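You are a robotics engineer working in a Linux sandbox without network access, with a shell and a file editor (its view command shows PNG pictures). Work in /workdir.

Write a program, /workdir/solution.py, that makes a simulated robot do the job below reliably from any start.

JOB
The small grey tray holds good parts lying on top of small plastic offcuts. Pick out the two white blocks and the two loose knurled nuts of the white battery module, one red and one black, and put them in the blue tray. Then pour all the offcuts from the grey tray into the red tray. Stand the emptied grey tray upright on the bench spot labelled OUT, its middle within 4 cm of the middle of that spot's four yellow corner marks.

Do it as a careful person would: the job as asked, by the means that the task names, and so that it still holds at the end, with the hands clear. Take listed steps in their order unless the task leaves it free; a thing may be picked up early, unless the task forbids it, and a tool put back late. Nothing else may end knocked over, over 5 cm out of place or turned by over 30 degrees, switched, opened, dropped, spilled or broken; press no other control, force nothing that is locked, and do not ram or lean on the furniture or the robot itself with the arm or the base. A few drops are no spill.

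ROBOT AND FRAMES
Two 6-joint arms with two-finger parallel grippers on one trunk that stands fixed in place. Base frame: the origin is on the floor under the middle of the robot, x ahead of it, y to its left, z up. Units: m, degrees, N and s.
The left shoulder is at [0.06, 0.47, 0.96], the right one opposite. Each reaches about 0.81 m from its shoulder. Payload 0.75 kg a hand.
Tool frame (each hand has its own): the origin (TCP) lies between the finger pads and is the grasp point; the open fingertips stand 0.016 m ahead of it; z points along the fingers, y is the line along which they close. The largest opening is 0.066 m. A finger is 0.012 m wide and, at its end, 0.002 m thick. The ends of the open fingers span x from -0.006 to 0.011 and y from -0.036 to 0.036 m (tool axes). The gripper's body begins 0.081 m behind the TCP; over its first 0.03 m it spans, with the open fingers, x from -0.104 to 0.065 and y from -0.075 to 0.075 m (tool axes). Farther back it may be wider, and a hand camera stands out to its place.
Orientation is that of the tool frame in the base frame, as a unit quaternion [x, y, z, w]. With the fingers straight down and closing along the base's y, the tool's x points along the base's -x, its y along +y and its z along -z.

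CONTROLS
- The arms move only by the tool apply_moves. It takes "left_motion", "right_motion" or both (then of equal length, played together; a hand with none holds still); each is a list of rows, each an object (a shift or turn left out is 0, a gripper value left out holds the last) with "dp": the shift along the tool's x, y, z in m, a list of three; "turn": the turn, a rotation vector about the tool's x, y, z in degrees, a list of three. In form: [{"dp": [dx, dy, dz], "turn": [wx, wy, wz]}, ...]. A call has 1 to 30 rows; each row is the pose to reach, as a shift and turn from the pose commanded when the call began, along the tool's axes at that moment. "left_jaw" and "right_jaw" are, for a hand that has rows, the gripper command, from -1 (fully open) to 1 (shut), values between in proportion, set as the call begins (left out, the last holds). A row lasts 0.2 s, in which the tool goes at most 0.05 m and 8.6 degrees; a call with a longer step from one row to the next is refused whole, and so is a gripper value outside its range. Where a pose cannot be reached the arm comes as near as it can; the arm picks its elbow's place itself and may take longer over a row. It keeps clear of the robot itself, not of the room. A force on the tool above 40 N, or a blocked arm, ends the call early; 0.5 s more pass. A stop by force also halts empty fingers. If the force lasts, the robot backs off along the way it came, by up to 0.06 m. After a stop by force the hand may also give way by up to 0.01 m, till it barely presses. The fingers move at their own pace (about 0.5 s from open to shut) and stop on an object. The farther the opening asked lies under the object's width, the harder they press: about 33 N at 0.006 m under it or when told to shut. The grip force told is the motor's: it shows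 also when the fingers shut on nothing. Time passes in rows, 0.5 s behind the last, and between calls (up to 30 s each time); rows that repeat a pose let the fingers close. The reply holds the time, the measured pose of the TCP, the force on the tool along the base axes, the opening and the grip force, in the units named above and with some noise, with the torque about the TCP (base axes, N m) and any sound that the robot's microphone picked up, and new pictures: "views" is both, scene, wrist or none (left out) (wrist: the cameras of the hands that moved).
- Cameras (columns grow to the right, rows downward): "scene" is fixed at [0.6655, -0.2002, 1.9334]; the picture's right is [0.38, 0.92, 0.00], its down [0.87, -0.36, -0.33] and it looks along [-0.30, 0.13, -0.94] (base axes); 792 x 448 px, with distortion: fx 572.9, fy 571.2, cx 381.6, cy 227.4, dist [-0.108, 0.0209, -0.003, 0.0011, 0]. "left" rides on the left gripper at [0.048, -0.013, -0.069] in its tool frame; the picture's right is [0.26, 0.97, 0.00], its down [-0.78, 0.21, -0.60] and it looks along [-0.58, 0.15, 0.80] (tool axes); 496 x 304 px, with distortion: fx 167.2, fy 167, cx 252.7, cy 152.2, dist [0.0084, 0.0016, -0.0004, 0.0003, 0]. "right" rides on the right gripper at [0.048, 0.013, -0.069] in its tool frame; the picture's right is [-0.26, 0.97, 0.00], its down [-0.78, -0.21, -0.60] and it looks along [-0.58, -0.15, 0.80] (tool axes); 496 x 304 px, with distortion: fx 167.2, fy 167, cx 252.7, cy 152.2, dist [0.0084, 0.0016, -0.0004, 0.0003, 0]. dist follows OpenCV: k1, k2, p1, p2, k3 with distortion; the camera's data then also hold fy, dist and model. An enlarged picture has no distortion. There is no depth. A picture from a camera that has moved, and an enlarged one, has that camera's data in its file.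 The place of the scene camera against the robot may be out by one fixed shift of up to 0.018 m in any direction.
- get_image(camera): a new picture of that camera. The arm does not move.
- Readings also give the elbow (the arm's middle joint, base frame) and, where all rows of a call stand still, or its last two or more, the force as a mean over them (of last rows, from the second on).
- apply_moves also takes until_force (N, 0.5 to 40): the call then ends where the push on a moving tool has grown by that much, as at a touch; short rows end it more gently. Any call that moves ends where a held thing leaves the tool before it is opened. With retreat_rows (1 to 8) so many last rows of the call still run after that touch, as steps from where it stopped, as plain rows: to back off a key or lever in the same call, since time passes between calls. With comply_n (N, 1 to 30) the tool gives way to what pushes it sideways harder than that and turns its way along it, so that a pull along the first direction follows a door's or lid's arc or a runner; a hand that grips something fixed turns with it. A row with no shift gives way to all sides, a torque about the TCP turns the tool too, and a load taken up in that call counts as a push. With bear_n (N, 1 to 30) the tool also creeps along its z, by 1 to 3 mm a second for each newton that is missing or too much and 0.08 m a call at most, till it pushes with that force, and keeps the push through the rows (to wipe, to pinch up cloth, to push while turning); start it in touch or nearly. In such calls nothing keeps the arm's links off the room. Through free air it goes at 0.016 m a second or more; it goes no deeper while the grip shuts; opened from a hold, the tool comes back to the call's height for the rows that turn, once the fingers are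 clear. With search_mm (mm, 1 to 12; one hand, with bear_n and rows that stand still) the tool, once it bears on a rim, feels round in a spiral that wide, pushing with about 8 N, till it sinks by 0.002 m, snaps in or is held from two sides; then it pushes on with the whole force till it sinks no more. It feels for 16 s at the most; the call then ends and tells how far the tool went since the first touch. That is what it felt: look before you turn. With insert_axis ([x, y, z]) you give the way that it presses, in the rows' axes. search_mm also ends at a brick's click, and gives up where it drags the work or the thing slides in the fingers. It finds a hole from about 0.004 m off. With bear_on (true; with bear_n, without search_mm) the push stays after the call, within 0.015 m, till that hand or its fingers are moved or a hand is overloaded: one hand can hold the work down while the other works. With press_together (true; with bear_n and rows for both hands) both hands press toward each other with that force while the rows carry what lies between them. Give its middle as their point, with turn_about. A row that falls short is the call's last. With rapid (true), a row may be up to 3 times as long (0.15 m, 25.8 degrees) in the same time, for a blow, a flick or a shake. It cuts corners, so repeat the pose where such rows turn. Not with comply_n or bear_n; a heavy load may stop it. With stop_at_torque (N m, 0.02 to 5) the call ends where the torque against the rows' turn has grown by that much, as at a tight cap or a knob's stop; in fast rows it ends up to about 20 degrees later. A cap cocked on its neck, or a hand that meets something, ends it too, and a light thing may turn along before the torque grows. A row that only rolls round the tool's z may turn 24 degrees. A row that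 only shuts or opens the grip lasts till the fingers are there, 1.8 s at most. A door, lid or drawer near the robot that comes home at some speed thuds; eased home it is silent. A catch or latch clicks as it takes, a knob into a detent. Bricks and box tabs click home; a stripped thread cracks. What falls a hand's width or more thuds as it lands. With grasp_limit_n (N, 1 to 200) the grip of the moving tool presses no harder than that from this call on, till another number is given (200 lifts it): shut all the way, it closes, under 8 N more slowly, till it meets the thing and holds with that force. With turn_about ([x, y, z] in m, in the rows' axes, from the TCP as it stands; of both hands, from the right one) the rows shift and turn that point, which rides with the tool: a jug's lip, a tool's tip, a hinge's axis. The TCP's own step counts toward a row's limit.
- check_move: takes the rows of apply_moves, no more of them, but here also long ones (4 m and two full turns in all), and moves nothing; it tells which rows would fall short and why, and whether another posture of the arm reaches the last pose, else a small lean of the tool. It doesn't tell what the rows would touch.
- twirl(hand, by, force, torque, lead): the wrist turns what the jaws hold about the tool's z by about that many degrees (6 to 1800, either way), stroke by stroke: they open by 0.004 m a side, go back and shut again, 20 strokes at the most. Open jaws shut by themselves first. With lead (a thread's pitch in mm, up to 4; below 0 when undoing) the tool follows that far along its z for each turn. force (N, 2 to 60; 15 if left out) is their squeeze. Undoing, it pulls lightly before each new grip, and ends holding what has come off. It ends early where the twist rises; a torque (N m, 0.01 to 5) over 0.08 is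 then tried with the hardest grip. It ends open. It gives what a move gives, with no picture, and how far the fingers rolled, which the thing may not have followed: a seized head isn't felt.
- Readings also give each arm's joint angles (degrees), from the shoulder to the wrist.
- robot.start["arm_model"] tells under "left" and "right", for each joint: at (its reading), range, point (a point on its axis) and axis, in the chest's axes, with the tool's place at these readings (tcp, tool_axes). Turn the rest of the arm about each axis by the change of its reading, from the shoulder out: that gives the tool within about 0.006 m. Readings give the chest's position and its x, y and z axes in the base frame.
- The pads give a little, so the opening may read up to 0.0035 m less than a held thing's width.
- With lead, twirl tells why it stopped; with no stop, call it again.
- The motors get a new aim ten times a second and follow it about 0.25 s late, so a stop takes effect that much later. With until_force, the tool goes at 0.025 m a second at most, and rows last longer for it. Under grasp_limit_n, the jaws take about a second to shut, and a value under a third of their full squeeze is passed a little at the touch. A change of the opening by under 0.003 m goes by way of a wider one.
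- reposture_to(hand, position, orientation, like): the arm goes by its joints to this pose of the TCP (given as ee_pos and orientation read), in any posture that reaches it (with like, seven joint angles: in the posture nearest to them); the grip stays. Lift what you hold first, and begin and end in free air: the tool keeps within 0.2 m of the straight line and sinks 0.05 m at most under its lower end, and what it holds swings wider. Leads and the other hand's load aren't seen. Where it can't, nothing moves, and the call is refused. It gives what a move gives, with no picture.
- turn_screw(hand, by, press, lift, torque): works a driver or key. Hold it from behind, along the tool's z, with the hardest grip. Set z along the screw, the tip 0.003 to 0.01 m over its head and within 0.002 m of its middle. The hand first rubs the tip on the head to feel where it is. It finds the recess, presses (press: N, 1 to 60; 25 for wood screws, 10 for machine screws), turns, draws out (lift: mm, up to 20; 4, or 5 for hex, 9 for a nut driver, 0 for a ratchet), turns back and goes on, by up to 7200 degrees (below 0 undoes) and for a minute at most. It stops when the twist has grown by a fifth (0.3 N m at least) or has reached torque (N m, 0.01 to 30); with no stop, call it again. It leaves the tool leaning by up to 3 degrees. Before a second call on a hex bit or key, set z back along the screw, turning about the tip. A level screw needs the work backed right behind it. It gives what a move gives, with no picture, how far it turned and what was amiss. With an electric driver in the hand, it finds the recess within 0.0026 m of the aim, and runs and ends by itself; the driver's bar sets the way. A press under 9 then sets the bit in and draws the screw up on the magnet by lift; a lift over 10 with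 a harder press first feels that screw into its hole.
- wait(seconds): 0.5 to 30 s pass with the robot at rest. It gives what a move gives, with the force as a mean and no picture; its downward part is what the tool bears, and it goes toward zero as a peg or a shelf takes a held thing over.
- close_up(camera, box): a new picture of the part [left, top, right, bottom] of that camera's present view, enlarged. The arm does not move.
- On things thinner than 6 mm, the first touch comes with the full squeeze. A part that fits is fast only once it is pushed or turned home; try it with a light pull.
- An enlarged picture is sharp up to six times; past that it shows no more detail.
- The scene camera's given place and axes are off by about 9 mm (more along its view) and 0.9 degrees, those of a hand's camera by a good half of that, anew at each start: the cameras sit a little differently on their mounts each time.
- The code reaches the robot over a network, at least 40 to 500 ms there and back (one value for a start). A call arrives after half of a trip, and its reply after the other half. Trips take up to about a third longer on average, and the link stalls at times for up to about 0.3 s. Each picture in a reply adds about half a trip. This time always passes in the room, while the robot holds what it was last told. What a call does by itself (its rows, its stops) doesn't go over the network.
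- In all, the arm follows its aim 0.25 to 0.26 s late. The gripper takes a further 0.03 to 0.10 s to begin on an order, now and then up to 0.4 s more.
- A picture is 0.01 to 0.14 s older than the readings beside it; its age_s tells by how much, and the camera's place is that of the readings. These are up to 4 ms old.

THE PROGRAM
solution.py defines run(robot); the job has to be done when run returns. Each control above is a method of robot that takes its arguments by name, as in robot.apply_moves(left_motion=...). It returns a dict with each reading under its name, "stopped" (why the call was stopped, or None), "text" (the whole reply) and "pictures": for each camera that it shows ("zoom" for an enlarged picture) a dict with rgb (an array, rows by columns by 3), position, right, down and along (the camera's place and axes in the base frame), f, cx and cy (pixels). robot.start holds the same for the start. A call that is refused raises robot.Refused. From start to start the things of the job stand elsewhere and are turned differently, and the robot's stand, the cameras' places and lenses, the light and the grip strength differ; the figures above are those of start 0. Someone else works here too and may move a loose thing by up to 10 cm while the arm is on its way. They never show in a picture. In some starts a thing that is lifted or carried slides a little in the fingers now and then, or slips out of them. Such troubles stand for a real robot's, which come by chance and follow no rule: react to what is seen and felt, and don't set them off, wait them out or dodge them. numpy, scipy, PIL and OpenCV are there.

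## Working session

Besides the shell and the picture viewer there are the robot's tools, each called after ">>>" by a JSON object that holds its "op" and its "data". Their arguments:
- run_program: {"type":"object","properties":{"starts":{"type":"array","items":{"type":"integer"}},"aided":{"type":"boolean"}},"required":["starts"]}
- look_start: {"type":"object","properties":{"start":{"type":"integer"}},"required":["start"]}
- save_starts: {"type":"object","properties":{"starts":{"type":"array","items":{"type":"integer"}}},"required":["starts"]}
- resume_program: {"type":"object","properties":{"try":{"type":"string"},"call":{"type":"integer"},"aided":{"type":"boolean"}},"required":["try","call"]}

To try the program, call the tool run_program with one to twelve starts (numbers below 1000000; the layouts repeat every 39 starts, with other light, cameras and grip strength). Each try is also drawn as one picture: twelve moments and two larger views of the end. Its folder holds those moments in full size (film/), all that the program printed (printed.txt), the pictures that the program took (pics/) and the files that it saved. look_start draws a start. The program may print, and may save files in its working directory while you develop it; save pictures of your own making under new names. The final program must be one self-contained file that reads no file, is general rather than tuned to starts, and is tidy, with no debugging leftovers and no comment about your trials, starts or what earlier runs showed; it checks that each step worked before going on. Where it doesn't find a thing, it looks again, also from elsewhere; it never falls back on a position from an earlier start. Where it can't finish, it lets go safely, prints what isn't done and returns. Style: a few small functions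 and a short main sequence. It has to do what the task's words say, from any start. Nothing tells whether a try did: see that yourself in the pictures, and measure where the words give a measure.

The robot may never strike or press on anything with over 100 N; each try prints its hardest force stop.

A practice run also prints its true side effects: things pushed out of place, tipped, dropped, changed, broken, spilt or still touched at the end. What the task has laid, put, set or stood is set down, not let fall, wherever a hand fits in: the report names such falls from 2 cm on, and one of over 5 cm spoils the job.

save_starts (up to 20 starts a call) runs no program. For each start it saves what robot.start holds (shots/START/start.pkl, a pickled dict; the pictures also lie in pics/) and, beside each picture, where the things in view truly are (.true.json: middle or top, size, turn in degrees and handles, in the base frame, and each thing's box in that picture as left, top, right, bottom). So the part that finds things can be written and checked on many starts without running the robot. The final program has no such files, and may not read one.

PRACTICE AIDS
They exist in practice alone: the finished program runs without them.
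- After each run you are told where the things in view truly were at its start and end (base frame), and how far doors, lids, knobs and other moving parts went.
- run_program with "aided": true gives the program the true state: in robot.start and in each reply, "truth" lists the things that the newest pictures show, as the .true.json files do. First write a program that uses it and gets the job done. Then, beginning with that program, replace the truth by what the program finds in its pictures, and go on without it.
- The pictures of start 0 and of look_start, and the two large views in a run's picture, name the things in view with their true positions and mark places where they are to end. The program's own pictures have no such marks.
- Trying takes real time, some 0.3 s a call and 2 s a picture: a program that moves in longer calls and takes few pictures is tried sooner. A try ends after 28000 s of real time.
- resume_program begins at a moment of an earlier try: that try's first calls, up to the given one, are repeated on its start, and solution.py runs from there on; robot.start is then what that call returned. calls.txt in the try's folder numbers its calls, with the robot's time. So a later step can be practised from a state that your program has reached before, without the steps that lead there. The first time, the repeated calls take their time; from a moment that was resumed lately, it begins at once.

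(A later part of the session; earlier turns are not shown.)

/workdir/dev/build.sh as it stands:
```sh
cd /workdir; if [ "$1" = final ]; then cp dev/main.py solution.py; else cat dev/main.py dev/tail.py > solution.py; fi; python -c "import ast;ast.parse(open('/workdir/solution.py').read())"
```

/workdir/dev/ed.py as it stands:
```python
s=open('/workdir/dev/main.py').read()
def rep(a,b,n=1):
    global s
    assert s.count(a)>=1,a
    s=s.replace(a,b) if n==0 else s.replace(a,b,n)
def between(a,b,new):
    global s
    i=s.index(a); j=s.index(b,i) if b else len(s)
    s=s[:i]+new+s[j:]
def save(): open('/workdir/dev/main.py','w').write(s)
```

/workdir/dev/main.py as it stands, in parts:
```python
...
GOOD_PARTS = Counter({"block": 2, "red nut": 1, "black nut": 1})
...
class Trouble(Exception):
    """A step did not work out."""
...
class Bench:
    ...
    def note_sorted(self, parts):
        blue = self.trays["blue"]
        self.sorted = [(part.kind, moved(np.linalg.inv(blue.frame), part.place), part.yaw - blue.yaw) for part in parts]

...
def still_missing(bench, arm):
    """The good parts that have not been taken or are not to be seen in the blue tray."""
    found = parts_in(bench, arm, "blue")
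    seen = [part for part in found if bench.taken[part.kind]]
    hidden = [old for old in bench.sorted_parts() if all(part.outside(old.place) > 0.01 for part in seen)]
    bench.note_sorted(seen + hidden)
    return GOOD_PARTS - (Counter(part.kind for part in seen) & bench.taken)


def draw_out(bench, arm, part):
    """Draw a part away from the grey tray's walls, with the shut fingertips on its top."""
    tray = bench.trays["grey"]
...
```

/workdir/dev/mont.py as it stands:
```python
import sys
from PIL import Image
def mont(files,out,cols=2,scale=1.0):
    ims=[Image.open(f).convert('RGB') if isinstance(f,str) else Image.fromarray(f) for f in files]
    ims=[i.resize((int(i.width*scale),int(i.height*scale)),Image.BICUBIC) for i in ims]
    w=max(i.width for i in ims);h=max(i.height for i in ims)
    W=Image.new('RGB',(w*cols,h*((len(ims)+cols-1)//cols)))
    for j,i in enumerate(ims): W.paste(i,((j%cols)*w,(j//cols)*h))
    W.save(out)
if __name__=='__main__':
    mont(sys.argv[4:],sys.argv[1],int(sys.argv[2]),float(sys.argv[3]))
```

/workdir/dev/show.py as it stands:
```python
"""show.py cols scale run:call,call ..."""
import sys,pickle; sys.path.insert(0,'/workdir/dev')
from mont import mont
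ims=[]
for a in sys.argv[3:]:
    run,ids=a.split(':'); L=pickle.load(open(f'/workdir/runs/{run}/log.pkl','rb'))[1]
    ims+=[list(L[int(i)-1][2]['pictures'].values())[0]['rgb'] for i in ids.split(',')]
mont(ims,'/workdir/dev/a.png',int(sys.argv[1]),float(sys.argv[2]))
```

>>> {"op": "run_program", "data": {"starts": [100,101,102,103,104,105,106,107,108,109,110,111]}}

```text
start 100: the program ran to its end; ended at 213 s after 122 calls; force stops 0; side effects: none; picture: runs/023_start100/film.png
truly, at the start (base frame, m): spacer block middle [0.42, 0.066, 0.9], turned 90.0 degrees; busbar tray top [0.384, -0.194, 0.884], turned -177.0 degrees; spacer block middle [0.42, 0.135, 0.898], turned 89.0 degrees; knurled terminal nut middle [0.436, 0.098, 0.894], turned 89.0 degrees; knurled terminal nut middle [0.404, 0.099, 0.894], turned 92.0 degrees; scrap tray middle [0.42, 0.1, 0.9], turned 90.0 degrees; reject tray middle [0.411, 0.503, 0.9], turned 113.0 degrees; plastic offcut middle [0.435, 0.075, 0.887], turned 90.0 degrees; plastic offcut middle [0.435, 0.12, 0.887], turned 110.0 degrees; plastic offcut middle [0.405, 0.075, 0.887], turned 130.0 degrees; plastic offcut middle [0.405, 0.12, 0.887], turned 150.0 degrees; outfeed spot top [0.64, 0.13, 0.88], turned 90.0 degrees; busbar tray middle [0.384, -0.194, 0.89], turned -177.0 degrees; sponge middle [0.6, -0.375, 0.896]; knurled terminal nut middle [0.604, 0.4, 0.946], turned -87.0 degrees
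truly, at the end (base frame, m): spacer block middle [0.431, -0.146, 0.894], turned 123.0 degrees; busbar tray top [0.384, -0.194, 0.884], turned -177.0 degrees; spacer block middle [0.388, -0.178, 0.893], turned 118.0 degrees; knurled terminal nut middle [0.317, -0.184, 0.891], turned 24.0 degrees; knurled terminal nut middle [0.347, -0.16, 0.891], turned 29.0 degrees; scrap tray middle [0.648, 0.128, 0.9], turned 90.0 degrees; reject tray middle [0.411, 0.503, 0.9], turned 113.0 degrees; plastic offcut middle [0.51, 0.434, 0.887], turned 100.0 degrees; plastic offcut middle [0.472, 0.52, 0.887], turned 55.0 degrees; plastic offcut middle [0.411, 0.443, 0.887], turned -165.0 degrees; plastic offcut middle [0.439, 0.512, 0.887], turned -97.0 degrees; outfeed spot top [0.64, 0.13, 0.88], turned 90.0 degrees; knurled terminal nut middle [0.596, 0.54, 0.946], turned -87.0 degrees
truly, parts that move: test button slides from 0 (shut) to 3 (open) mm: -0 at the start, -0 to -0 on the way, -0 at the end; probe switch turns from 0 (shut) to 90 (open) degrees: 0 at the start, 0 to 0 on the way, 0 at the end; test range dial turns from 0 (shut) to 90 (open) degrees: 0 at the start, 0 to 0 on the way, 0 at the end; tester power switch turns from 0 (shut) to 90 (open) degrees: 90 at the start, 90 to 90 on the way, 90 at the end; emergency stop button slides from 0 (shut) to 8 (open) mm: 0 at the start, 0 to 0 on the way, 0 at the end; right clamp arm turns from 0 (shut) to 85 (open) degrees: 0 at the start, 0 to 0 on the way, 0 at the end
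calls 122 clock 212.9

start 101: the program ran to its end; ended at 221 s after 124 calls; force stops 0; side effects: none; picture: runs/023_start101/film.png
truly, at the start (base frame, m): spacer block middle [0.47, 0.116, 0.9], turned 90.0 degrees; busbar tray top [0.501, -0.113, 0.884], turned -50.0 degrees; spacer block middle [0.47, 0.185, 0.898], turned 89.0 degrees; knurled terminal nut middle [0.486, 0.148, 0.894], turned 89.0 degrees; knurled terminal nut middle [0.454, 0.149, 0.894], turned 92.0 degrees; scrap tray middle [0.47, 0.15, 0.9], turned 90.0 degrees; reject tray middle [0.414, 0.375, 0.9], turned 94.0 degrees; plastic offcut middle [0.485, 0.125, 0.887], turned 90.0 degrees; plastic offcut middle [0.485, 0.17, 0.887], turned 110.0 degrees; plastic offcut middle [0.455, 0.125, 0.887], turned 130.0 degrees; plastic offcut middle [0.455, 0.17, 0.887], turned 150.0 degrees; outfeed spot top [0.69, 0.18, 0.88], turned 90.0 degrees; knurled terminal nut middle [0.654, 0.45, 0.946], turned -87.0 degrees
truly, at the end (base frame, m): spacer block middle [0.511, -0.063, 0.894], turned 127.0 degrees; busbar tray top [0.501, -0.113, 0.884], turned -50.0 degrees; spacer block middle [0.484, -0.105, 0.893], turned 126.0 degrees; knurled terminal nut middle [0.456, -0.062, 0.891], turned 50.0 degrees; knurled terminal nut middle [0.484, -0.023, 0.891], turned 48.0 degrees; scrap tray middle [0.68, 0.178, 0.9], turned 79.0 degrees; reject tray middle [0.414, 0.375, 0.9], turned 94.0 degrees; plastic offcut middle [0.379, 0.476, 0.887], turned -152.0 degrees; plastic offcut middle [0.437, 0.439, 0.887], turned -40.0 degrees; plastic offcut middle [0.348, 0.42, 0.887], turned -126.0 degrees; plastic offcut middle [0.425, 0.483, 0.887], turned -23.0 degrees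; outfeed spot top [0.69, 0.18, 0.88], turned 90.0 degrees
truly, parts that move: test button slides from 0 (shut) to 3 (open) mm: -0 at the start, -0 to -0 on the way, -0 at the end; probe switch turns from 0 (shut) to 90 (open) degrees: 0 at the start, 0 to 0 on the way, 0 at the end; test range dial turns from 0 (shut) to 90 (open) degrees: 0 at the start, 0 to 0 on the way, 0 at the end; right clamp arm turns from 0 (shut) to 85 (open) degrees: 0 at the start, 0 to 0 on the way, 0 at the end
calls 124 clock 221.2

start 102: the program ran to its end; ended at 191 s after 115 calls; force stops 0; side effects: none; picture: runs/023_start102/film.png
truly, at the start (base frame, m): spacer block middle [0.37, 0.066, 0.9], turned 90.0 degrees; busbar tray top [0.41, -0.181, 0.884], turned -65.0 degrees; spacer block middle [0.37, 0.135, 0.898], turned 89.0 degrees; knurled terminal nut middle [0.386, 0.098, 0.894], turned 89.0 degrees; knurled terminal nut middle [0.354, 0.099, 0.894], turned 92.0 degrees; scrap tray middle [0.37, 0.1, 0.9], turned 90.0 degrees; reject tray middle [0.326, 0.393, 0.9], turned -74.0 degrees; plastic offcut middle [0.385, 0.075, 0.887], turned 90.0 degrees; plastic offcut middle [0.385, 0.12, 0.887], turned 110.0 degrees; plastic offcut middle [0.355, 0.075, 0.887], turned 130.0 degrees; plastic offcut middle [0.355, 0.12, 0.887], turned 150.0 degrees; outfeed spot top [0.59, 0.13, 0.88], turned 90.0 degrees; sponge middle [0.55, -0.375, 0.896]; knurled terminal nut middle [0.554, 0.4, 0.946], turned -87.0 degrees; busbar tray middle [0.41, -0.181, 0.89], turned -65.0 degrees
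truly, at the end (base frame, m): spacer block middle [0.421, -0.143, 0.894], turned 130.0 degrees; busbar tray top [0.411, -0.181, 0.884], turned -65.0 degrees; spacer block middle [0.38, -0.165, 0.893], turned 118.0 degrees; knurled terminal nut middle [0.416, -0.095, 0.891], turned 36.0 degrees; knurled terminal nut middle [0.378, -0.119, 0.891], turned 36.0 degrees; scrap tray middle [0.579, 0.134, 0.9], turned 91.0 degrees; reject tray middle [0.326, 0.393, 0.9], turned -74.0 degrees; plastic offcut middle [0.306, 0.29, 0.887], turned -71.0 degrees; plastic offcut middle [0.359, 0.361, 0.887], turned -95.0 degrees; plastic offcut middle [0.269, 0.334, 0.887], turned 113.0 degrees; plastic offcut middle [0.351, 0.407, 0.887], turned -45.0 degrees; outfeed spot top [0.59, 0.13, 0.88], turned 90.0 degrees; battery module middle [0.55, 0.47, 0.913], turned -87.0 degrees; knurled terminal nut middle [0.554, 0.4, 0.946], turned -87.0 degrees
truly, parts that move: test button slides from 0 (shut) to 3 (open) mm: -0 at the start, -0 to -0 on the way, -0 at the end; probe switch turns from 0 (shut) to 90 (open) degrees: 0 at the start, 0 to 0 on the way, 0 at the end; test range dial turns from 0 (shut) to 90 (open) degrees: 0 at the start, 0 to 0 on the way, 0 at the end; right clamp arm turns from 0 (shut) to 85 (open) degrees: 0 at the start, 0 to 0 on the way, 0 at the end
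calls 115 clock 191.3

start 103: the program ran to its end; ended at 177 s after 121 calls; force stops 0; side effects: none; picture: runs/023_start103/film.png
truly, at the start (base frame, m): spacer block middle [0.42, 0.066, 0.9], turned 90.0 degrees; busbar tray top [0.421, -0.207, 0.884], turned 168.0 degrees; spacer block middle [0.42, 0.135, 0.898], turned 89.0 degrees; knurled terminal nut middle [0.436, 0.098, 0.894], turned 89.0 degrees; knurled terminal nut middle [0.404, 0.099, 0.894], turned 92.0 degrees; scrap tray middle [0.42, 0.1, 0.9], turned 90.0 degrees; reject tray middle [0.402, 0.375, 0.9], turned 120.0 degrees; plastic offcut middle [0.435, 0.075, 0.887], turned 90.0 degrees; plastic offcut middle [0.435, 0.12, 0.887], turned 110.0 degrees; plastic offcut middle [0.405, 0.075, 0.887], turned 130.0 degrees; plastic offcut middle [0.405, 0.12, 0.887], turned 150.0 degrees; outfeed spot top [0.64, 0.13, 0.88], turned 90.0 degrees; busbar tray middle [0.421, -0.207, 0.89], turned 168.0 degrees; sponge middle [0.6, -0.375, 0.896]; knurled terminal nut middle [0.604, 0.4, 0.946], turned -87.0 degrees
truly, at the end (base frame, m): spacer block middle [0.438, -0.176, 0.894], turned 119.0 degrees; busbar tray top [0.421, -0.207, 0.884], turned 168.0 degrees; spacer block middle [0.359, -0.216, 0.893], turned 114.0 degrees; knurled terminal nut middle [0.394, -0.178, 0.891], turned 38.0 degrees; knurled terminal nut middle [0.359, -0.163, 0.891], turned 30.0 degrees; scrap tray middle [0.647, 0.13, 0.9], turned 90.0 degrees; reject tray middle [0.402, 0.375, 0.9], turned 120.0 degrees; plastic offcut middle [0.413, 0.363, 0.887], turned -45.0 degrees; plastic offcut middle [0.402, 0.338, 0.887], turned 128.0 degrees; plastic offcut middle [0.433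, 0.445, 0.887], turned -158.0 degrees; plastic offcut middle [0.4, 0.311, 0.887], turned -72.0 degrees; outfeed spot top [0.64, 0.13, 0.88], turned 90.0 degrees; knurled terminal nut middle [0.596, 0.54, 0.946], turned -87.0 degrees
truly, parts that move: test button slides from 0 (shut) to 3 (open) mm: -0 at the start, -0 to -0 on the way, -0 at the end; probe switch turns from 0 (shut) to 90 (open) degrees: 0 at the start, 0 to 0 on the way, 0 at the end; test range dial turns from 0 (shut) to 90 (open) degrees: 0 at the start, 0 to 0 on the way, 0 at the end; emergency stop button slides from 0 (shut) to 8 (open) mm: 0 at the start, 0 to 0 on the way, 0 at the end
calls 121 clock 176.7

start 104: the program ran to its end; ended at 174 s after 120 calls; force stops 0; side effects: none; picture: runs/023_start104/film.png
truly, at the start (base frame, m): spacer block middle [0.42, 0.066, 0.9], turned 90.0 degrees; busbar tray top [0.424, -0.137, 0.884], turned 177.0 degrees; spacer block middle [0.42, 0.135, 0.898], turned 89.0 degrees; knurled terminal nut middle [0.436, 0.098, 0.894], turned 89.0 degrees; knurled terminal nut middle [0.404, 0.099, 0.894], turned 92.0 degrees; scrap tray middle [0.42, 0.1, 0.9], turned 90.0 degrees; reject tray middle [0.396, 0.396, 0.9], turned 124.0 degrees; plastic offcut middle [0.435, 0.075, 0.887], turned 90.0 degrees; plastic offcut middle [0.435, 0.12, 0.887], turned 110.0 degrees; plastic offcut middle [0.405, 0.12, 0.887], turned 150.0 degrees; outfeed spot top [0.64, 0.13, 0.88], turned 90.0 degrees; sponge middle [0.6, -0.375, 0.896]; knurled terminal nut middle [0.604, 0.4, 0.946], turned -87.0 degrees
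truly, at the end (base frame, m): spacer block middle [0.44, -0.105, 0.894], turned 129.0 degrees; busbar tray top [0.424, -0.137, 0.884], turned 177.0 degrees; spacer block middle [0.405, -0.136, 0.893], turned 120.0 degrees; knurled terminal nut middle [0.36, -0.117, 0.891], turned 34.0 degrees; knurled terminal nut middle [0.353, -0.092, 0.891], turned 28.0 degrees; scrap tray middle [0.634, 0.139, 0.9], turned 90.0 degrees; reject tray middle [0.396, 0.396, 0.9], turned 124.0 degrees; plastic offcut middle [0.398, 0.383, 0.887], turned 58.0 degrees; plastic offcut middle [0.366, 0.362, 0.887], turned 50.0 degrees; plastic offcut middle [0.31, 0.423, 0.887], turned -101.0 degrees; plastic offcut middle [0.368, 0.388, 0.887], turned -32.0 degrees; outfeed spot top [0.64, 0.13, 0.88], turned 90.0 degrees; knurled terminal nut middle [0.596, 0.54, 0.946], turned -87.0 degrees
truly, parts that move: test button slides from 0 (shut) to 3 (open) mm: -0 at the start, -0 to -0 on the way, -0 at the end; probe switch turns from 0 (shut) to 90 (open) degrees: 0 at the start, 0 to 0 on the way, 0 at the end; emergency stop button slides from 0 (shut) to 8 (open) mm: 0 at the start, 0 to 0 on the way, 0 at the end; test range dial turns from 0 (shut) to 90 (open) degrees: 0 at the start, 0 to 0 on the way, 0 at the end
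calls 120 clock 173.7

start 105: the program ran to its end; ended at 180 s after 119 calls; force stops 0; side effects: none; picture: runs/023_start105/film.png
truly, at the start (base frame, m): spacer block middle [0.37, 0.116, 0.9], turned 90.0 degrees; busbar tray top [0.348, -0.084, 0.884], turned 7.0 degrees; spacer block middle [0.37, 0.185, 0.898], turned 89.0 degrees; knurled terminal nut middle [0.386, 0.148, 0.894], turned 89.0 degrees; knurled terminal nut middle [0.354, 0.149, 0.894], turned 92.0 degrees; scrap tray middle [0.37, 0.15, 0.9], turned 90.0 degrees; reject tray middle [0.336, 0.441, 0.9], turned -99.0 degrees; plastic offcut middle [0.385, 0.125, 0.887], turned 90.0 degrees; plastic offcut middle [0.385, 0.17, 0.887], turned 110.0 degrees; plastic offcut middle [0.355, 0.125, 0.887], turned 130.0 degrees; plastic offcut middle [0.355, 0.17, 0.887], turned 150.0 degrees; outfeed spot top [0.59, 0.18, 0.88], turned 90.0 degrees; knurled terminal nut middle [0.554, 0.45, 0.946], turned -87.0 degrees; sponge middle [0.55, -0.325, 0.896]; battery module middle [0.55, 0.52, 0.913], turned -87.0 degrees
truly, at the end (base frame, m): spacer block middle [0.404, -0.047, 0.894], turned 124.0 degrees; busbar tray top [0.348, -0.084, 0.884], turned 7.0 degrees; spacer block middle [0.352, -0.047, 0.893], turned 118.0 degrees; knurled terminal nut middle [0.308, -0.057, 0.891], turned 27.0 degrees; knurled terminal nut middle [0.267, -0.042, 0.891], turned 20.0 degrees; scrap tray middle [0.59, 0.176, 0.9], turned 90.0 degrees; reject tray middle [0.336, 0.441, 0.9], turned -99.0 degrees; plastic offcut middle [0.312, 0.485, 0.887], turned 49.0 degrees; plastic offcut middle [0.404, 0.495, 0.887], turned -3.0 degrees; plastic offcut middle [0.324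, 0.537, 0.887], turned 123.0 degrees; plastic offcut middle [0.371, 0.546, 0.887], turned 77.0 degrees; outfeed spot top [0.59, 0.18, 0.88], turned 90.0 degrees; knurled terminal nut middle [0.546, 0.59, 0.946], turned -87.0 degrees; battery module middle [0.55, 0.52, 0.913], turned -87.0 degrees; knurled terminal nut middle [0.554, 0.45, 0.946], turned -87.0 degrees
truly, parts that move: test button slides from 0 (shut) to 3 (open) mm: -0 at the start, -0 to -0 on the way, -0 at the end; probe switch turns from 0 (shut) to 90 (open) degrees: 0 at the start, 0 to 0 on the way, 0 at the end; emergency stop button slides from 0 (shut) to 8 (open) mm: 0 at the start, 0 to 0 on the way, 0 at the end; test range dial turns from 0 (shut) to 90 (open) degrees: 0 at the start, 0 to 0 on the way, 0 at the end; right clamp arm turns from 0 (shut) to 85 (open) degrees: 0 at the start, 0 to 0 on the way, 0 at the end
calls 119 clock 179.8

start 106: the program ran to its end; ended at 184 s after 118 calls; force stops 0; side effects: none; picture: runs/023_start106/film.png
truly, at the start (base frame, m): spacer block middle [0.42, -0.234, 0.9], turned 90.0 degrees; busbar tray top [0.478, -0.408, 0.884], turned 49.0 degrees; spacer block middle [0.42, -0.165, 0.898], turned 89.0 degrees; knurled terminal nut middle [0.436, -0.202, 0.894], turned 89.0 degrees; knurled terminal nut middle [0.404, -0.201, 0.894], turned 92.0 degrees; scrap tray middle [0.42, -0.2, 0.9], turned 90.0 degrees; reject tray middle [0.372, 0.104, 0.9], turned 89.0 degrees; plastic offcut middle [0.435, -0.225, 0.887], turned 90.0 degrees; plastic offcut middle [0.435, -0.18, 0.887], turned 110.0 degrees; plastic offcut middle [0.405, -0.225, 0.887], turned 130.0 degrees; plastic offcut middle [0.405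, -0.18, 0.887], turned 150.0 degrees; outfeed spot top [0.64, -0.17, 0.88], turned 90.0 degrees; busbar tray middle [0.478, -0.408, 0.89], turned 49.0 degrees; marker pen middle [0.549, 0.65, 0.889], turned 92.0 degrees; knurled terminal nut middle [0.596, 0.24, 0.946], turned -87.0 degrees
truly, at the end (base frame, m): spacer block middle [0.527, -0.363, 0.894], turned 15.0 degrees; busbar tray top [0.478, -0.408, 0.884], turned 49.0 degrees; spacer block middle [0.509, -0.324, 0.893], turned 18.0 degrees; knurled terminal nut middle [0.477, -0.356, 0.891], turned 103.0 degrees; knurled terminal nut middle [0.451, -0.392, 0.891], turned 106.0 degrees; scrap tray middle [0.656, -0.17, 0.9], turned 90.0 degrees; reject tray middle [0.372, 0.104, 0.9], turned 89.0 degrees; plastic offcut middle [0.391, 0.152, 0.887], turned -71.0 degrees; plastic offcut middle [0.437, -0.009, 0.887], turned 35.0 degrees; plastic offcut middle [0.378, 0.068, 0.887], turned 125.0 degrees; plastic offcut middle [0.337, 0.09, 0.887], turned -81.0 degrees; outfeed spot top [0.64, -0.17, 0.88], turned 90.0 degrees; busbar tray middle [0.478, -0.408, 0.89], turned 49.0 degrees; marker pen middle [0.549, 0.65, 0.889], turned 92.0 degrees; sponge middle [0.6, -0.675, 0.896]
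truly, parts that move: test button slides from 0 (shut) to 3 (open) mm: -0 at the start, -0 to -0 on the way, -0 at the end; test range dial turns from 0 (shut) to 90 (open) degrees: 0 at the start, 0 to 0 on the way, 0 at the end; probe switch turns from 0 (shut) to 90 (open) degrees: 0 at the start, 0 to 0 on the way, 0 at the end; reset button slides from 0 (shut) to 3 (open) mm: -0 at the start, -0 to -0 on the way, -0 at the end; right clamp arm turns from 0 (shut) to 85 (open) degrees: 0 at the start, 0 to 0 on the way, 0 at the end
calls 118 clock 183.9

start 107: the program ran to its end; ended at 213 s after 116 calls; force stops 0; side effects: none; picture: runs/023_start107/film.png
truly, at the start (base frame, m): spacer block middle [0.47, 0.116, 0.9], turned 90.0 degrees; busbar tray top [0.547, -0.138, 0.884], turned -90.0 degrees; spacer block middle [0.47, 0.185, 0.898], turned 89.0 degrees; knurled terminal nut middle [0.486, 0.148, 0.894], turned 89.0 degrees; knurled terminal nut middle [0.454, 0.149, 0.894], turned 92.0 degrees; scrap tray middle [0.47, 0.15, 0.9], turned 90.0 degrees; reject tray middle [0.478, 0.387, 0.9], turned -79.0 degrees; plastic offcut middle [0.485, 0.125, 0.887], turned 90.0 degrees; plastic offcut middle [0.485, 0.17, 0.887], turned 110.0 degrees; plastic offcut middle [0.455, 0.125, 0.887], turned 130.0 degrees; plastic offcut middle [0.455, 0.17, 0.887], turned 150.0 degrees; outfeed spot top [0.69, 0.18, 0.88], turned 90.0 degrees
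truly, at the end (base frame, m): spacer block middle [0.577, -0.059, 0.894], turned 134.0 degrees; busbar tray top [0.546, -0.138, 0.884], turned -90.0 degrees; spacer block middle [0.552, -0.104, 0.893], turned 131.0 degrees; knurled terminal nut middle [0.511, -0.1, 0.891], turned 43.0 degrees; knurled terminal nut middle [0.505, -0.058, 0.891], turned 39.0 degrees; scrap tray middle [0.698, 0.174, 0.9], turned 80.0 degrees; reject tray middle [0.478, 0.387, 0.9], turned -80.0 degrees; plastic offcut middle [0.471, 0.416, 0.887], turned -136.0 degrees; plastic offcut middle [0.452, 0.444, 0.891], turned 124.0 degrees; plastic offcut middle [0.469, 0.473, 0.887], turned 165.0 degrees; plastic offcut middle [0.393, 0.473, 0.887], turned -133.0 degrees; outfeed spot top [0.69, 0.18, 0.88], turned 90.0 degrees; knurled terminal nut middle [0.646, 0.59, 0.946], turned -87.0 degrees
truly, parts that move: test button slides from 0 (shut) to 3 (open) mm: -0 at the start, -0 to -0 on the way, -0 at the end; probe switch turns from 0 (shut) to 90 (open) degrees: 0 at the start, 0 to 0 on the way, 0 at the end; right clamp arm turns from 0 (shut) to 85 (open) degrees: 0 at the start, 0 to 0 on the way, 0 at the end
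calls 116 clock 212.9

start 108: the program ran to its end; ended at 233 s after 123 calls; force stops 0; side effects: none; picture: runs/023_start108/film.png
truly, at the start (base frame, m): spacer block middle [0.42, 0.066, 0.9], turned 90.0 degrees; busbar tray top [0.385, -0.223, 0.884], turned -51.0 degrees; spacer block middle [0.42, 0.135, 0.898], turned 89.0 degrees; knurled terminal nut middle [0.436, 0.098, 0.894], turned 89.0 degrees; knurled terminal nut middle [0.404, 0.099, 0.894], turned 92.0 degrees; scrap tray middle [0.42, 0.1, 0.9], turned 90.0 degrees; reject tray middle [0.401, 0.469, 0.9], turned -82.0 degrees; plastic offcut middle [0.435, 0.075, 0.887], turned 90.0 degrees; plastic offcut middle [0.435, 0.12, 0.887], turned 110.0 degrees; plastic offcut middle [0.405, 0.075, 0.887], turned 130.0 degrees; plastic offcut middle [0.405, 0.12, 0.887], turned 150.0 degrees; outfeed spot top [0.64, 0.13, 0.88], turned 90.0 degrees; busbar tray middle [0.385, -0.223, 0.89], turned -51.0 degrees; sponge middle [0.6, -0.375, 0.896]; knurled terminal nut middle [0.604, 0.4, 0.946], turned -87.0 degrees
truly, at the end (base frame, m): spacer block middle [0.398, -0.175, 0.894], turned 119.0 degrees; busbar tray top [0.385, -0.223, 0.884], turned -51.0 degrees; spacer block middle [0.35, -0.209, 0.893], turned 115.0 degrees; knurled terminal nut middle [0.339, -0.168, 0.891], turned 22.0 degrees; knurled terminal nut middle [0.367, -0.14, 0.891], turned -166.0 degrees; scrap tray middle [0.644, 0.13, 0.9], turned 90.0 degrees; reject tray middle [0.401, 0.469, 0.9], turned -82.0 degrees; plastic offcut middle [0.378, 0.414, 0.887], turned 73.0 degrees; plastic offcut middle [0.412, 0.386, 0.887], turned 118.0 degrees; plastic offcut middle [0.371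, 0.385, 0.887], turned 23.0 degrees; plastic offcut middle [0.372, 0.491, 0.887], turned -62.0 degrees; outfeed spot top [0.64, 0.13, 0.88], turned 90.0 degrees; knurled terminal nut middle [0.596, 0.54, 0.946], turned -87.0 degrees
truly, parts that move: test button slides from 0 (shut) to 3 (open) mm: -0 at the start, -0 to -0 on the way, -0 at the end; probe switch turns from 0 (shut) to 90 (open) degrees: 0 at the start, 0 to 0 on the way, 0 at the end; test range dial turns from 0 (shut) to 90 (open) degrees: 0 at the start, 0 to 0 on the way, 0 at the end
calls 123 clock 232.8

start 109: the program ran to its end; ended at 171 s after 114 calls; force stops 0; side effects: none; picture: runs/023_start109/film.png
truly, at the start (base frame, m): spacer block middle [0.42, 0.066, 0.9], turned 90.0 degrees; busbar tray top [0.37, -0.097, 0.884], turned 98.0 degrees; spacer block middle [0.42, 0.135, 0.898], turned 89.0 degrees; knurled terminal nut middle [0.436, 0.098, 0.894], turned 89.0 degrees; knurled terminal nut middle [0.404, 0.099, 0.894], turned 92.0 degrees; scrap tray middle [0.42, 0.1, 0.9], turned 90.0 degrees; reject tray middle [0.392, 0.352, 0.9], turned 119.0 degrees; plastic offcut middle [0.435, 0.075, 0.887], turned 90.0 degrees; plastic offcut middle [0.435, 0.12, 0.887], turned 110.0 degrees; plastic offcut middle [0.405, 0.075, 0.887], turned 130.0 degrees; plastic offcut middle [0.405, 0.12, 0.887], turned 150.0 degrees; outfeed spot top [0.64, 0.13, 0.88], turned 90.0 degrees; sponge middle [0.6, -0.375, 0.896]; busbar tray middle [0.37, -0.097, 0.89], turned 98.0 degrees; knurled terminal nut middle [0.604, 0.4, 0.946], turned -87.0 degrees; battery module middle [0.571, -0.214, 0.913], turned 58.0 degrees
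truly, at the end (base frame, m): spacer block middle [0.39, -0.044, 0.894], turned 125.0 degrees; busbar tray top [0.37, -0.097, 0.884], turned 98.0 degrees; spacer block middle [0.359, -0.074, 0.893], turned 117.0 degrees; knurled terminal nut middle [0.368, -0.007, 0.891], turned 38.0 degrees; knurled terminal nut middle [0.322, -0.028, 0.891], turned 31.0 degrees; scrap tray middle [0.645, 0.126, 0.9], turned 91.0 degrees; reject tray middle [0.392, 0.352, 0.9], turned 119.0 degrees; plastic offcut middle [0.462, 0.278, 0.887], turned 140.0 degrees; plastic offcut middle [0.381, 0.242, 0.887], turned -64.0 degrees; plastic offcut middle [0.408, 0.321, 0.887], turned 126.0 degrees; plastic offcut middle [0.407, 0.293, 0.891], turned 137.0 degrees; outfeed spot top [0.64, 0.13, 0.88], turned 90.0 degrees
truly, parts that move: test button slides from 0 (shut) to 3 (open) mm: -0 at the start, -0 to -0 on the way, -0 at the end; probe switch turns from 0 (shut) to 90 (open) degrees: 0 at the start, 0 to 0 on the way, 0 at the end; emergency stop button slides from 0 (shut) to 8 (open) mm: 0 at the start, 0 to 0 on the way, 0 at the end; right clamp arm turns from 0 (shut) to 85 (open) degrees: 0 at the start, 0 to 0 on the way, 0 at the end; test range dial turns from 0 (shut) to 90 (open) degrees: 0 at the start, 0 to 0 on the way, 0 at the end; tester power switch turns from 0 (shut) to 90 (open) degrees: 90 at the start, 90 to 90 on the way, 90 at the end
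calls 114 clock 171.3

start 110: the program ran to its end; ended at 175 s after 121 calls; force stops 0; side effects: none; picture: runs/023_start110/film.png
truly, at the start (base frame, m): spacer block middle [0.37, 0.116, 0.9], turned 90.0 degrees; busbar tray top [0.36, -0.108, 0.884], turned -16.0 degrees; spacer block middle [0.37, 0.185, 0.898], turned 89.0 degrees; knurled terminal nut middle [0.386, 0.148, 0.894], turned 89.0 degrees; knurled terminal nut middle [0.354, 0.149, 0.894], turned 92.0 degrees; scrap tray middle [0.37, 0.15, 0.9], turned 90.0 degrees; reject tray middle [0.388, 0.469, 0.9], turned -98.0 degrees; plastic offcut middle [0.385, 0.125, 0.887], turned 90.0 degrees; plastic offcut middle [0.385, 0.17, 0.887], turned 110.0 degrees; plastic offcut middle [0.355, 0.125, 0.887], turned 130.0 degrees; plastic offcut middle [0.355, 0.17, 0.887], turned 150.0 degrees; outfeed spot top [0.59, 0.18, 0.88], turned 90.0 degrees; knurled terminal nut middle [0.554, 0.45, 0.946], turned -87.0 degrees; sponge middle [0.55, -0.325, 0.896]; battery module middle [0.55, 0.52, 0.913], turned -87.0 degrees; knurled terminal nut middle [0.546, 0.59, 0.946], turned -87.0 degrees
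truly, at the end (base frame, m): spacer block middle [0.366, -0.067, 0.894], turned 120.0 degrees; busbar tray top [0.36, -0.108, 0.884], turned -16.0 degrees; spacer block middle [0.291, -0.095, 0.893], turned 113.0 degrees; knurled terminal nut middle [0.339, -0.108, 0.891], turned 31.0 degrees; knurled terminal nut middle [0.302, -0.045, 0.891], turned 37.0 degrees; scrap tray middle [0.59, 0.177, 0.9], turned 90.0 degrees; reject tray middle [0.388, 0.469, 0.9], turned -98.0 degrees; plastic offcut middle [0.384, 0.512, 0.887], turned 109.0 degrees; plastic offcut middle [0.384, 0.469, 0.887], turned -93.0 degrees; plastic offcut middle [0.365, 0.543, 0.887], turned 33.0 degrees; plastic offcut middle [0.366, 0.524, 0.887], turned 39.0 degrees; outfeed spot top [0.59, 0.18, 0.88], turned 90.0 degrees; knurled terminal nut middle [0.546, 0.59, 0.946], turned -87.0 degrees; battery module middle [0.55, 0.52, 0.913], turned -87.0 degrees; knurled terminal nut middle [0.554, 0.45, 0.946], turned -87.0 degrees
truly, parts that move: test button slides from 0 (shut) to 3 (open) mm: -0 at the start, -0 to -0 on the way, -0 at the end; probe switch turns from 0 (shut) to 90 (open) degrees: 0 at the start, 0 to 0 on the way, 0 at the end; emergency stop button slides from 0 (shut) to 8 (open) mm: 0 at the start, 0 to 0 on the way, 0 at the end; test range dial turns from 0 (shut) to 90 (open) degrees: 0 at the start, 0 to 0 on the way, 0 at the end; tester power switch turns from 0 (shut) to 90 (open) degrees: 90 at the start, 90 to 90 on the way, 90 at the end; right clamp arm turns from 0 (shut) to 85 (open) degrees: 0 at the start, 0 to 0 on the way, 0 at the end
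calls 121 clock 175.3

start 111: the program ran to its end; ended at 237 s after 135 calls; force stops 0; side effects: none; picture: runs/023_start111/film.png
truly, at the start (base frame, m): spacer block middle [0.37, 0.066, 0.9], turned 90.0 degrees; busbar tray top [0.357, -0.136, 0.884], turned 121.0 degrees; spacer block middle [0.37, 0.135, 0.898], turned 89.0 degrees; knurled terminal nut middle [0.386, 0.098, 0.894], turned 89.0 degrees; knurled terminal nut middle [0.354, 0.099, 0.894], turned 92.0 degrees; scrap tray middle [0.37, 0.1, 0.9], turned 90.0 degrees; reject tray middle [0.342, 0.441, 0.9], turned -1.0 degrees; plastic offcut middle [0.385, 0.075, 0.887], turned 90.0 degrees; plastic offcut middle [0.385, 0.12, 0.887], turned 110.0 degrees; plastic offcut middle [0.355, 0.075, 0.887], turned 130.0 degrees; plastic offcut middle [0.355, 0.12, 0.887], turned 150.0 degrees; outfeed spot top [0.59, 0.13, 0.88], turned 90.0 degrees; knurled terminal nut middle [0.554, 0.4, 0.946], turned -87.0 degrees; sponge middle [0.55, -0.375, 0.896]; battery module middle [0.55, 0.47, 0.913], turned -87.0 degrees; busbar tray middle [0.357, -0.136, 0.89], turned 121.0 degrees
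truly, at the end (base frame, m): spacer block middle [0.368, -0.081, 0.894], turned 118.0 degrees; busbar tray top [0.358, -0.137, 0.884], turned 121.0 degrees; spacer block middle [0.341, -0.178, 0.893], turned 111.0 degrees; knurled terminal nut middle [0.347, -0.045, 0.891], turned 31.0 degrees; knurled terminal nut middle [0.275, -0.091, 0.891], turned 17.0 degrees; scrap tray middle [0.591, 0.128, 0.9], turned 90.0 degrees; reject tray middle [0.342, 0.441, 0.9], turned -1.0 degrees; plastic offcut middle [0.374, 0.376, 0.887], turned 80.0 degrees; plastic offcut middle [0.344, 0.508, 0.887], turned 47.0 degrees; plastic offcut middle [0.337, 0.376, 0.887], turned 50.0 degrees; plastic offcut middle [0.324, 0.447, 0.887], turned -13.0 degrees; outfeed spot top [0.59, 0.13, 0.88], turned 90.0 degrees; battery module middle [0.55, 0.47, 0.913], turned -87.0 degrees; knurled terminal nut middle [0.554, 0.4, 0.946], turned -87.0 degrees
truly, parts that move: test button slides from 0 (shut) to 3 (open) mm: -0 at the start, -0 to -0 on the way, -0 at the end; probe switch turns from 0 (shut) to 90 (open) degrees: 0 at the start, 0 to 0 on the way, 0 at the end; emergency stop button slides from 0 (shut) to 8 (open) mm: 0 at the start, 0 to 0 on the way, 0 at the end; tester power switch turns from 0 (shut) to 90 (open) degrees: 90 at the start, 90 to 90 on the way, 90 at the end; right clamp arm turns from 0 (shut) to 85 (open) degrees: 0 at the start, 0 to 0 on the way, 0 at the end; test range dial turns from 0 (shut) to 90 (open) degrees: 0 at the start, 0 to 0 on the way, 0 at the end
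Setback: no black nut is found where the fingers can take it
calls 135 clock 237.2
```

```bash
cd /workdir; grep -n "find_parts\|plan_\|TROUBLE\|grip\|fit_tray grey" runs/023_start111/log.txt | cut -c1-110 | sed -n 32,62p; grep -n "plan_drop\|grip\|find_parts.*nut" runs/023_start104/log.txt | cut -c1-110 | sed -n 8,40p
```

```text
73:#57 95s find_parts red nut[383.6  96.7]-45 
76:#60 100s grip 0.0 -> 24.5 [386.1  97.2 908.1] h-1 t10 
78:#61 101s plan_drop [344.8 -50.3 907.1] h-61 t10 
83:#66 108s grip 35.5 -> 35.3 [343.6 -49.9 905. ] h-62 t10 
89:#70 114s find_parts block[ 308.8 -105.9]-70 block[364. -82.]-63 
90:#70 114s find_parts red nut[343.9 -48.2]45 
92:#73 122s fit_tray grey[366.2  98.8]89 off [ 0.9  0.2 -0.6 -2.2  2.   1.5] 
93:#74 122s fit_tray grey[366.1  98.7]89 off [ 1.   0.2 -0.6 -2.3  2.   1.6] 
94:#74 122s find_parts black nut[350.   95.9]0 
95:#74 122s plan_grasp [353.3  95.9 907.5] h-1 t0 o37 
97:#76 125s fit_tray grey[367.   98.1]89 off [ 0.9  0.2 -0.6 -2.2  1.9  1.6] 
98:#76 125s find_parts black nut[350.9  95.3]0 
101:#79 130s grip 0.0 -> 22.0 [353.3  94.6 907.2] h-2 t0 
103:#80 131s plan_drop [271.7 -90.4 908.3] h-69 t10 
108:#85 139s grip 33.0 -> 33.1 [273.  -91.9 908.3] h-69 t10 
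114:#89 144s find_parts block[ 337.3 -175.9]-70 block[364.7 -81.8]-63 
115:#89 144s find_parts red nut[344.6 -48.3]45 
117:#92 152s fit_tray grey[366.2 100. ]89 off [ 0.9  0.1 -0.5 -2.1  2.   1.6] 
118:#93 152s fit_tray grey[366.2  99.9]89 off [ 0.9  0.1 -0.5 -2.1  2.   1.6] 
121:#97 160s find_parts black nut[204.2  -7.6]-90 
123:#99 163s find_parts black nut[ 524.4 -218.6]13 
129:#103 167s find_parts block[ 336.2 -176.2]-72 block[365.  -83.2]-63 
130:#103 167s find_parts red nut[346.6 -50. ]0 
131:#103 167s find_parts black nut[272.8 -94.8]-90 
135:#109 180s fit_tray grey[364.9 101.1]89 off [ 1.  -0.1 -0.2 -2.3  1.8  1.9] 
136:#110 180s fit_tray grey[364.9 101.3]89 off [ 1.  -0.1 -0.2 -2.3  1.8  1.9] 
137:#110 180s plan_pinch [371.4 159.7 916. ] h-1 t50 cpu 2.9
139:#112 188s fit_tray grey[367.3 101.2]89 off [ 0.8 -0.1 -0.3 -2.3  1.7  1.3] 
142:#115 192s grip 0.0 -> 1.8 [373.5 161.1 915.3] h-0 t50 
151:#127 224s grip 12.8 -> 13.0 [596.1 187.4 914.9] h0 t50 
155:#130 228s fit_tray grey[590.5 127.5]89 off [ 0.8 -0.1 -0.3 -2.1  1.7  1.3] 
51:#42 57s grip 0.0 -> 25.1 [415.  128.3 908.5] h-91 t1 
53:#43 58s plan_drop [ 397.2 -128.2  915.5] h-61 t40 
58:#48 65s grip 36.1 -> 36.1 [ 398.  -125.7  916.8] h-61 t40 
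68:#56 74s find_parts red nut[433.   96.2]-45 
69:#56 74s find_parts black nut[400.9  95.8]0 
73:#58 77s find_parts red nut[433.8  97.3]0 
76:#61 81s grip 0.0 -> 25.3 [435.1  96.7 908.2] h-1 t10 
78:#62 82s plan_drop [ 351.2 -119.1  910.3] h-64 t30 
83:#67 89s grip 36.3 -> 36.3 [ 353.4 -117.1  911.4] h-64 t30 
90:#71 93s find_parts red nut[ 355.7 -124.3]-90 
94:#75 98s find_parts black nut[400.6  96. ]0 
98:#77 101s find_parts black nut[401.2  95.5]0 
101:#80 104s grip 0.0 -> 22.2 [405.4  95.5 907.3] h-1 t1 
103:#81 106s plan_drop [346.7 -90.9 910.4] h-63 t20 
108:#86 112s grip 33.2 -> 33.3 [347.4 -90.3 910.9] h-63 t20 
115:#90 115s find_parts red nut[ 354.5 -123.6]-45 
116:#90 115s find_parts black nut[347.6 -99.1]-90 
127:#101 134s grip 0.0 -> 2.1 [425.3 158.3 914.1] h-1 t50 
136:#112 162s grip 13.1 -> 12.9 [634.9 195.1 918.7] h-1 t50 
```

```bash
cd /workdir; python dev/show.py 3 0.7 023_start111:70,82,89,97,99,103
```

```text
(no output)
```

View /workdir/dev/a.png

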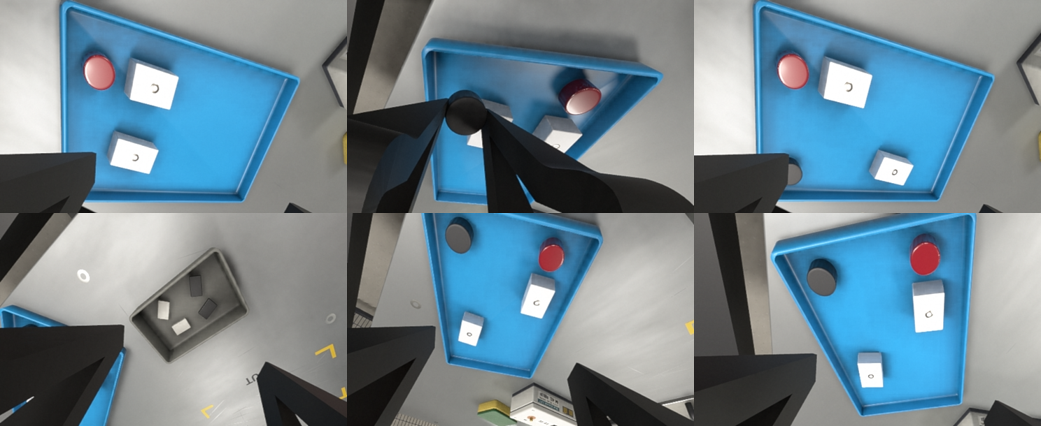

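```bash
cd /workdir/dev; cat > e8.py <<'EOF'
from ed import *
rep('''    bench.note_sorted(seen + hidden)
    return GOOD_PARTS - (Counter(part.kind for part in seen) & bench.taken)
''','''    bench.note_sorted(seen + hidden)
    missing = GOOD_PARTS - (Counter(part.kind for part in seen) & bench.taken)
    if missing - (GOOD_PARTS - bench.delivered) and bench.setbacks < 2:
        raise Trouble("a part that was set down in the blue tray is not seen from this side")
    return missing
''')
save()
EOF
python e8.py; cd ..; sh dev/build.sh
```

```text
(no output)
```

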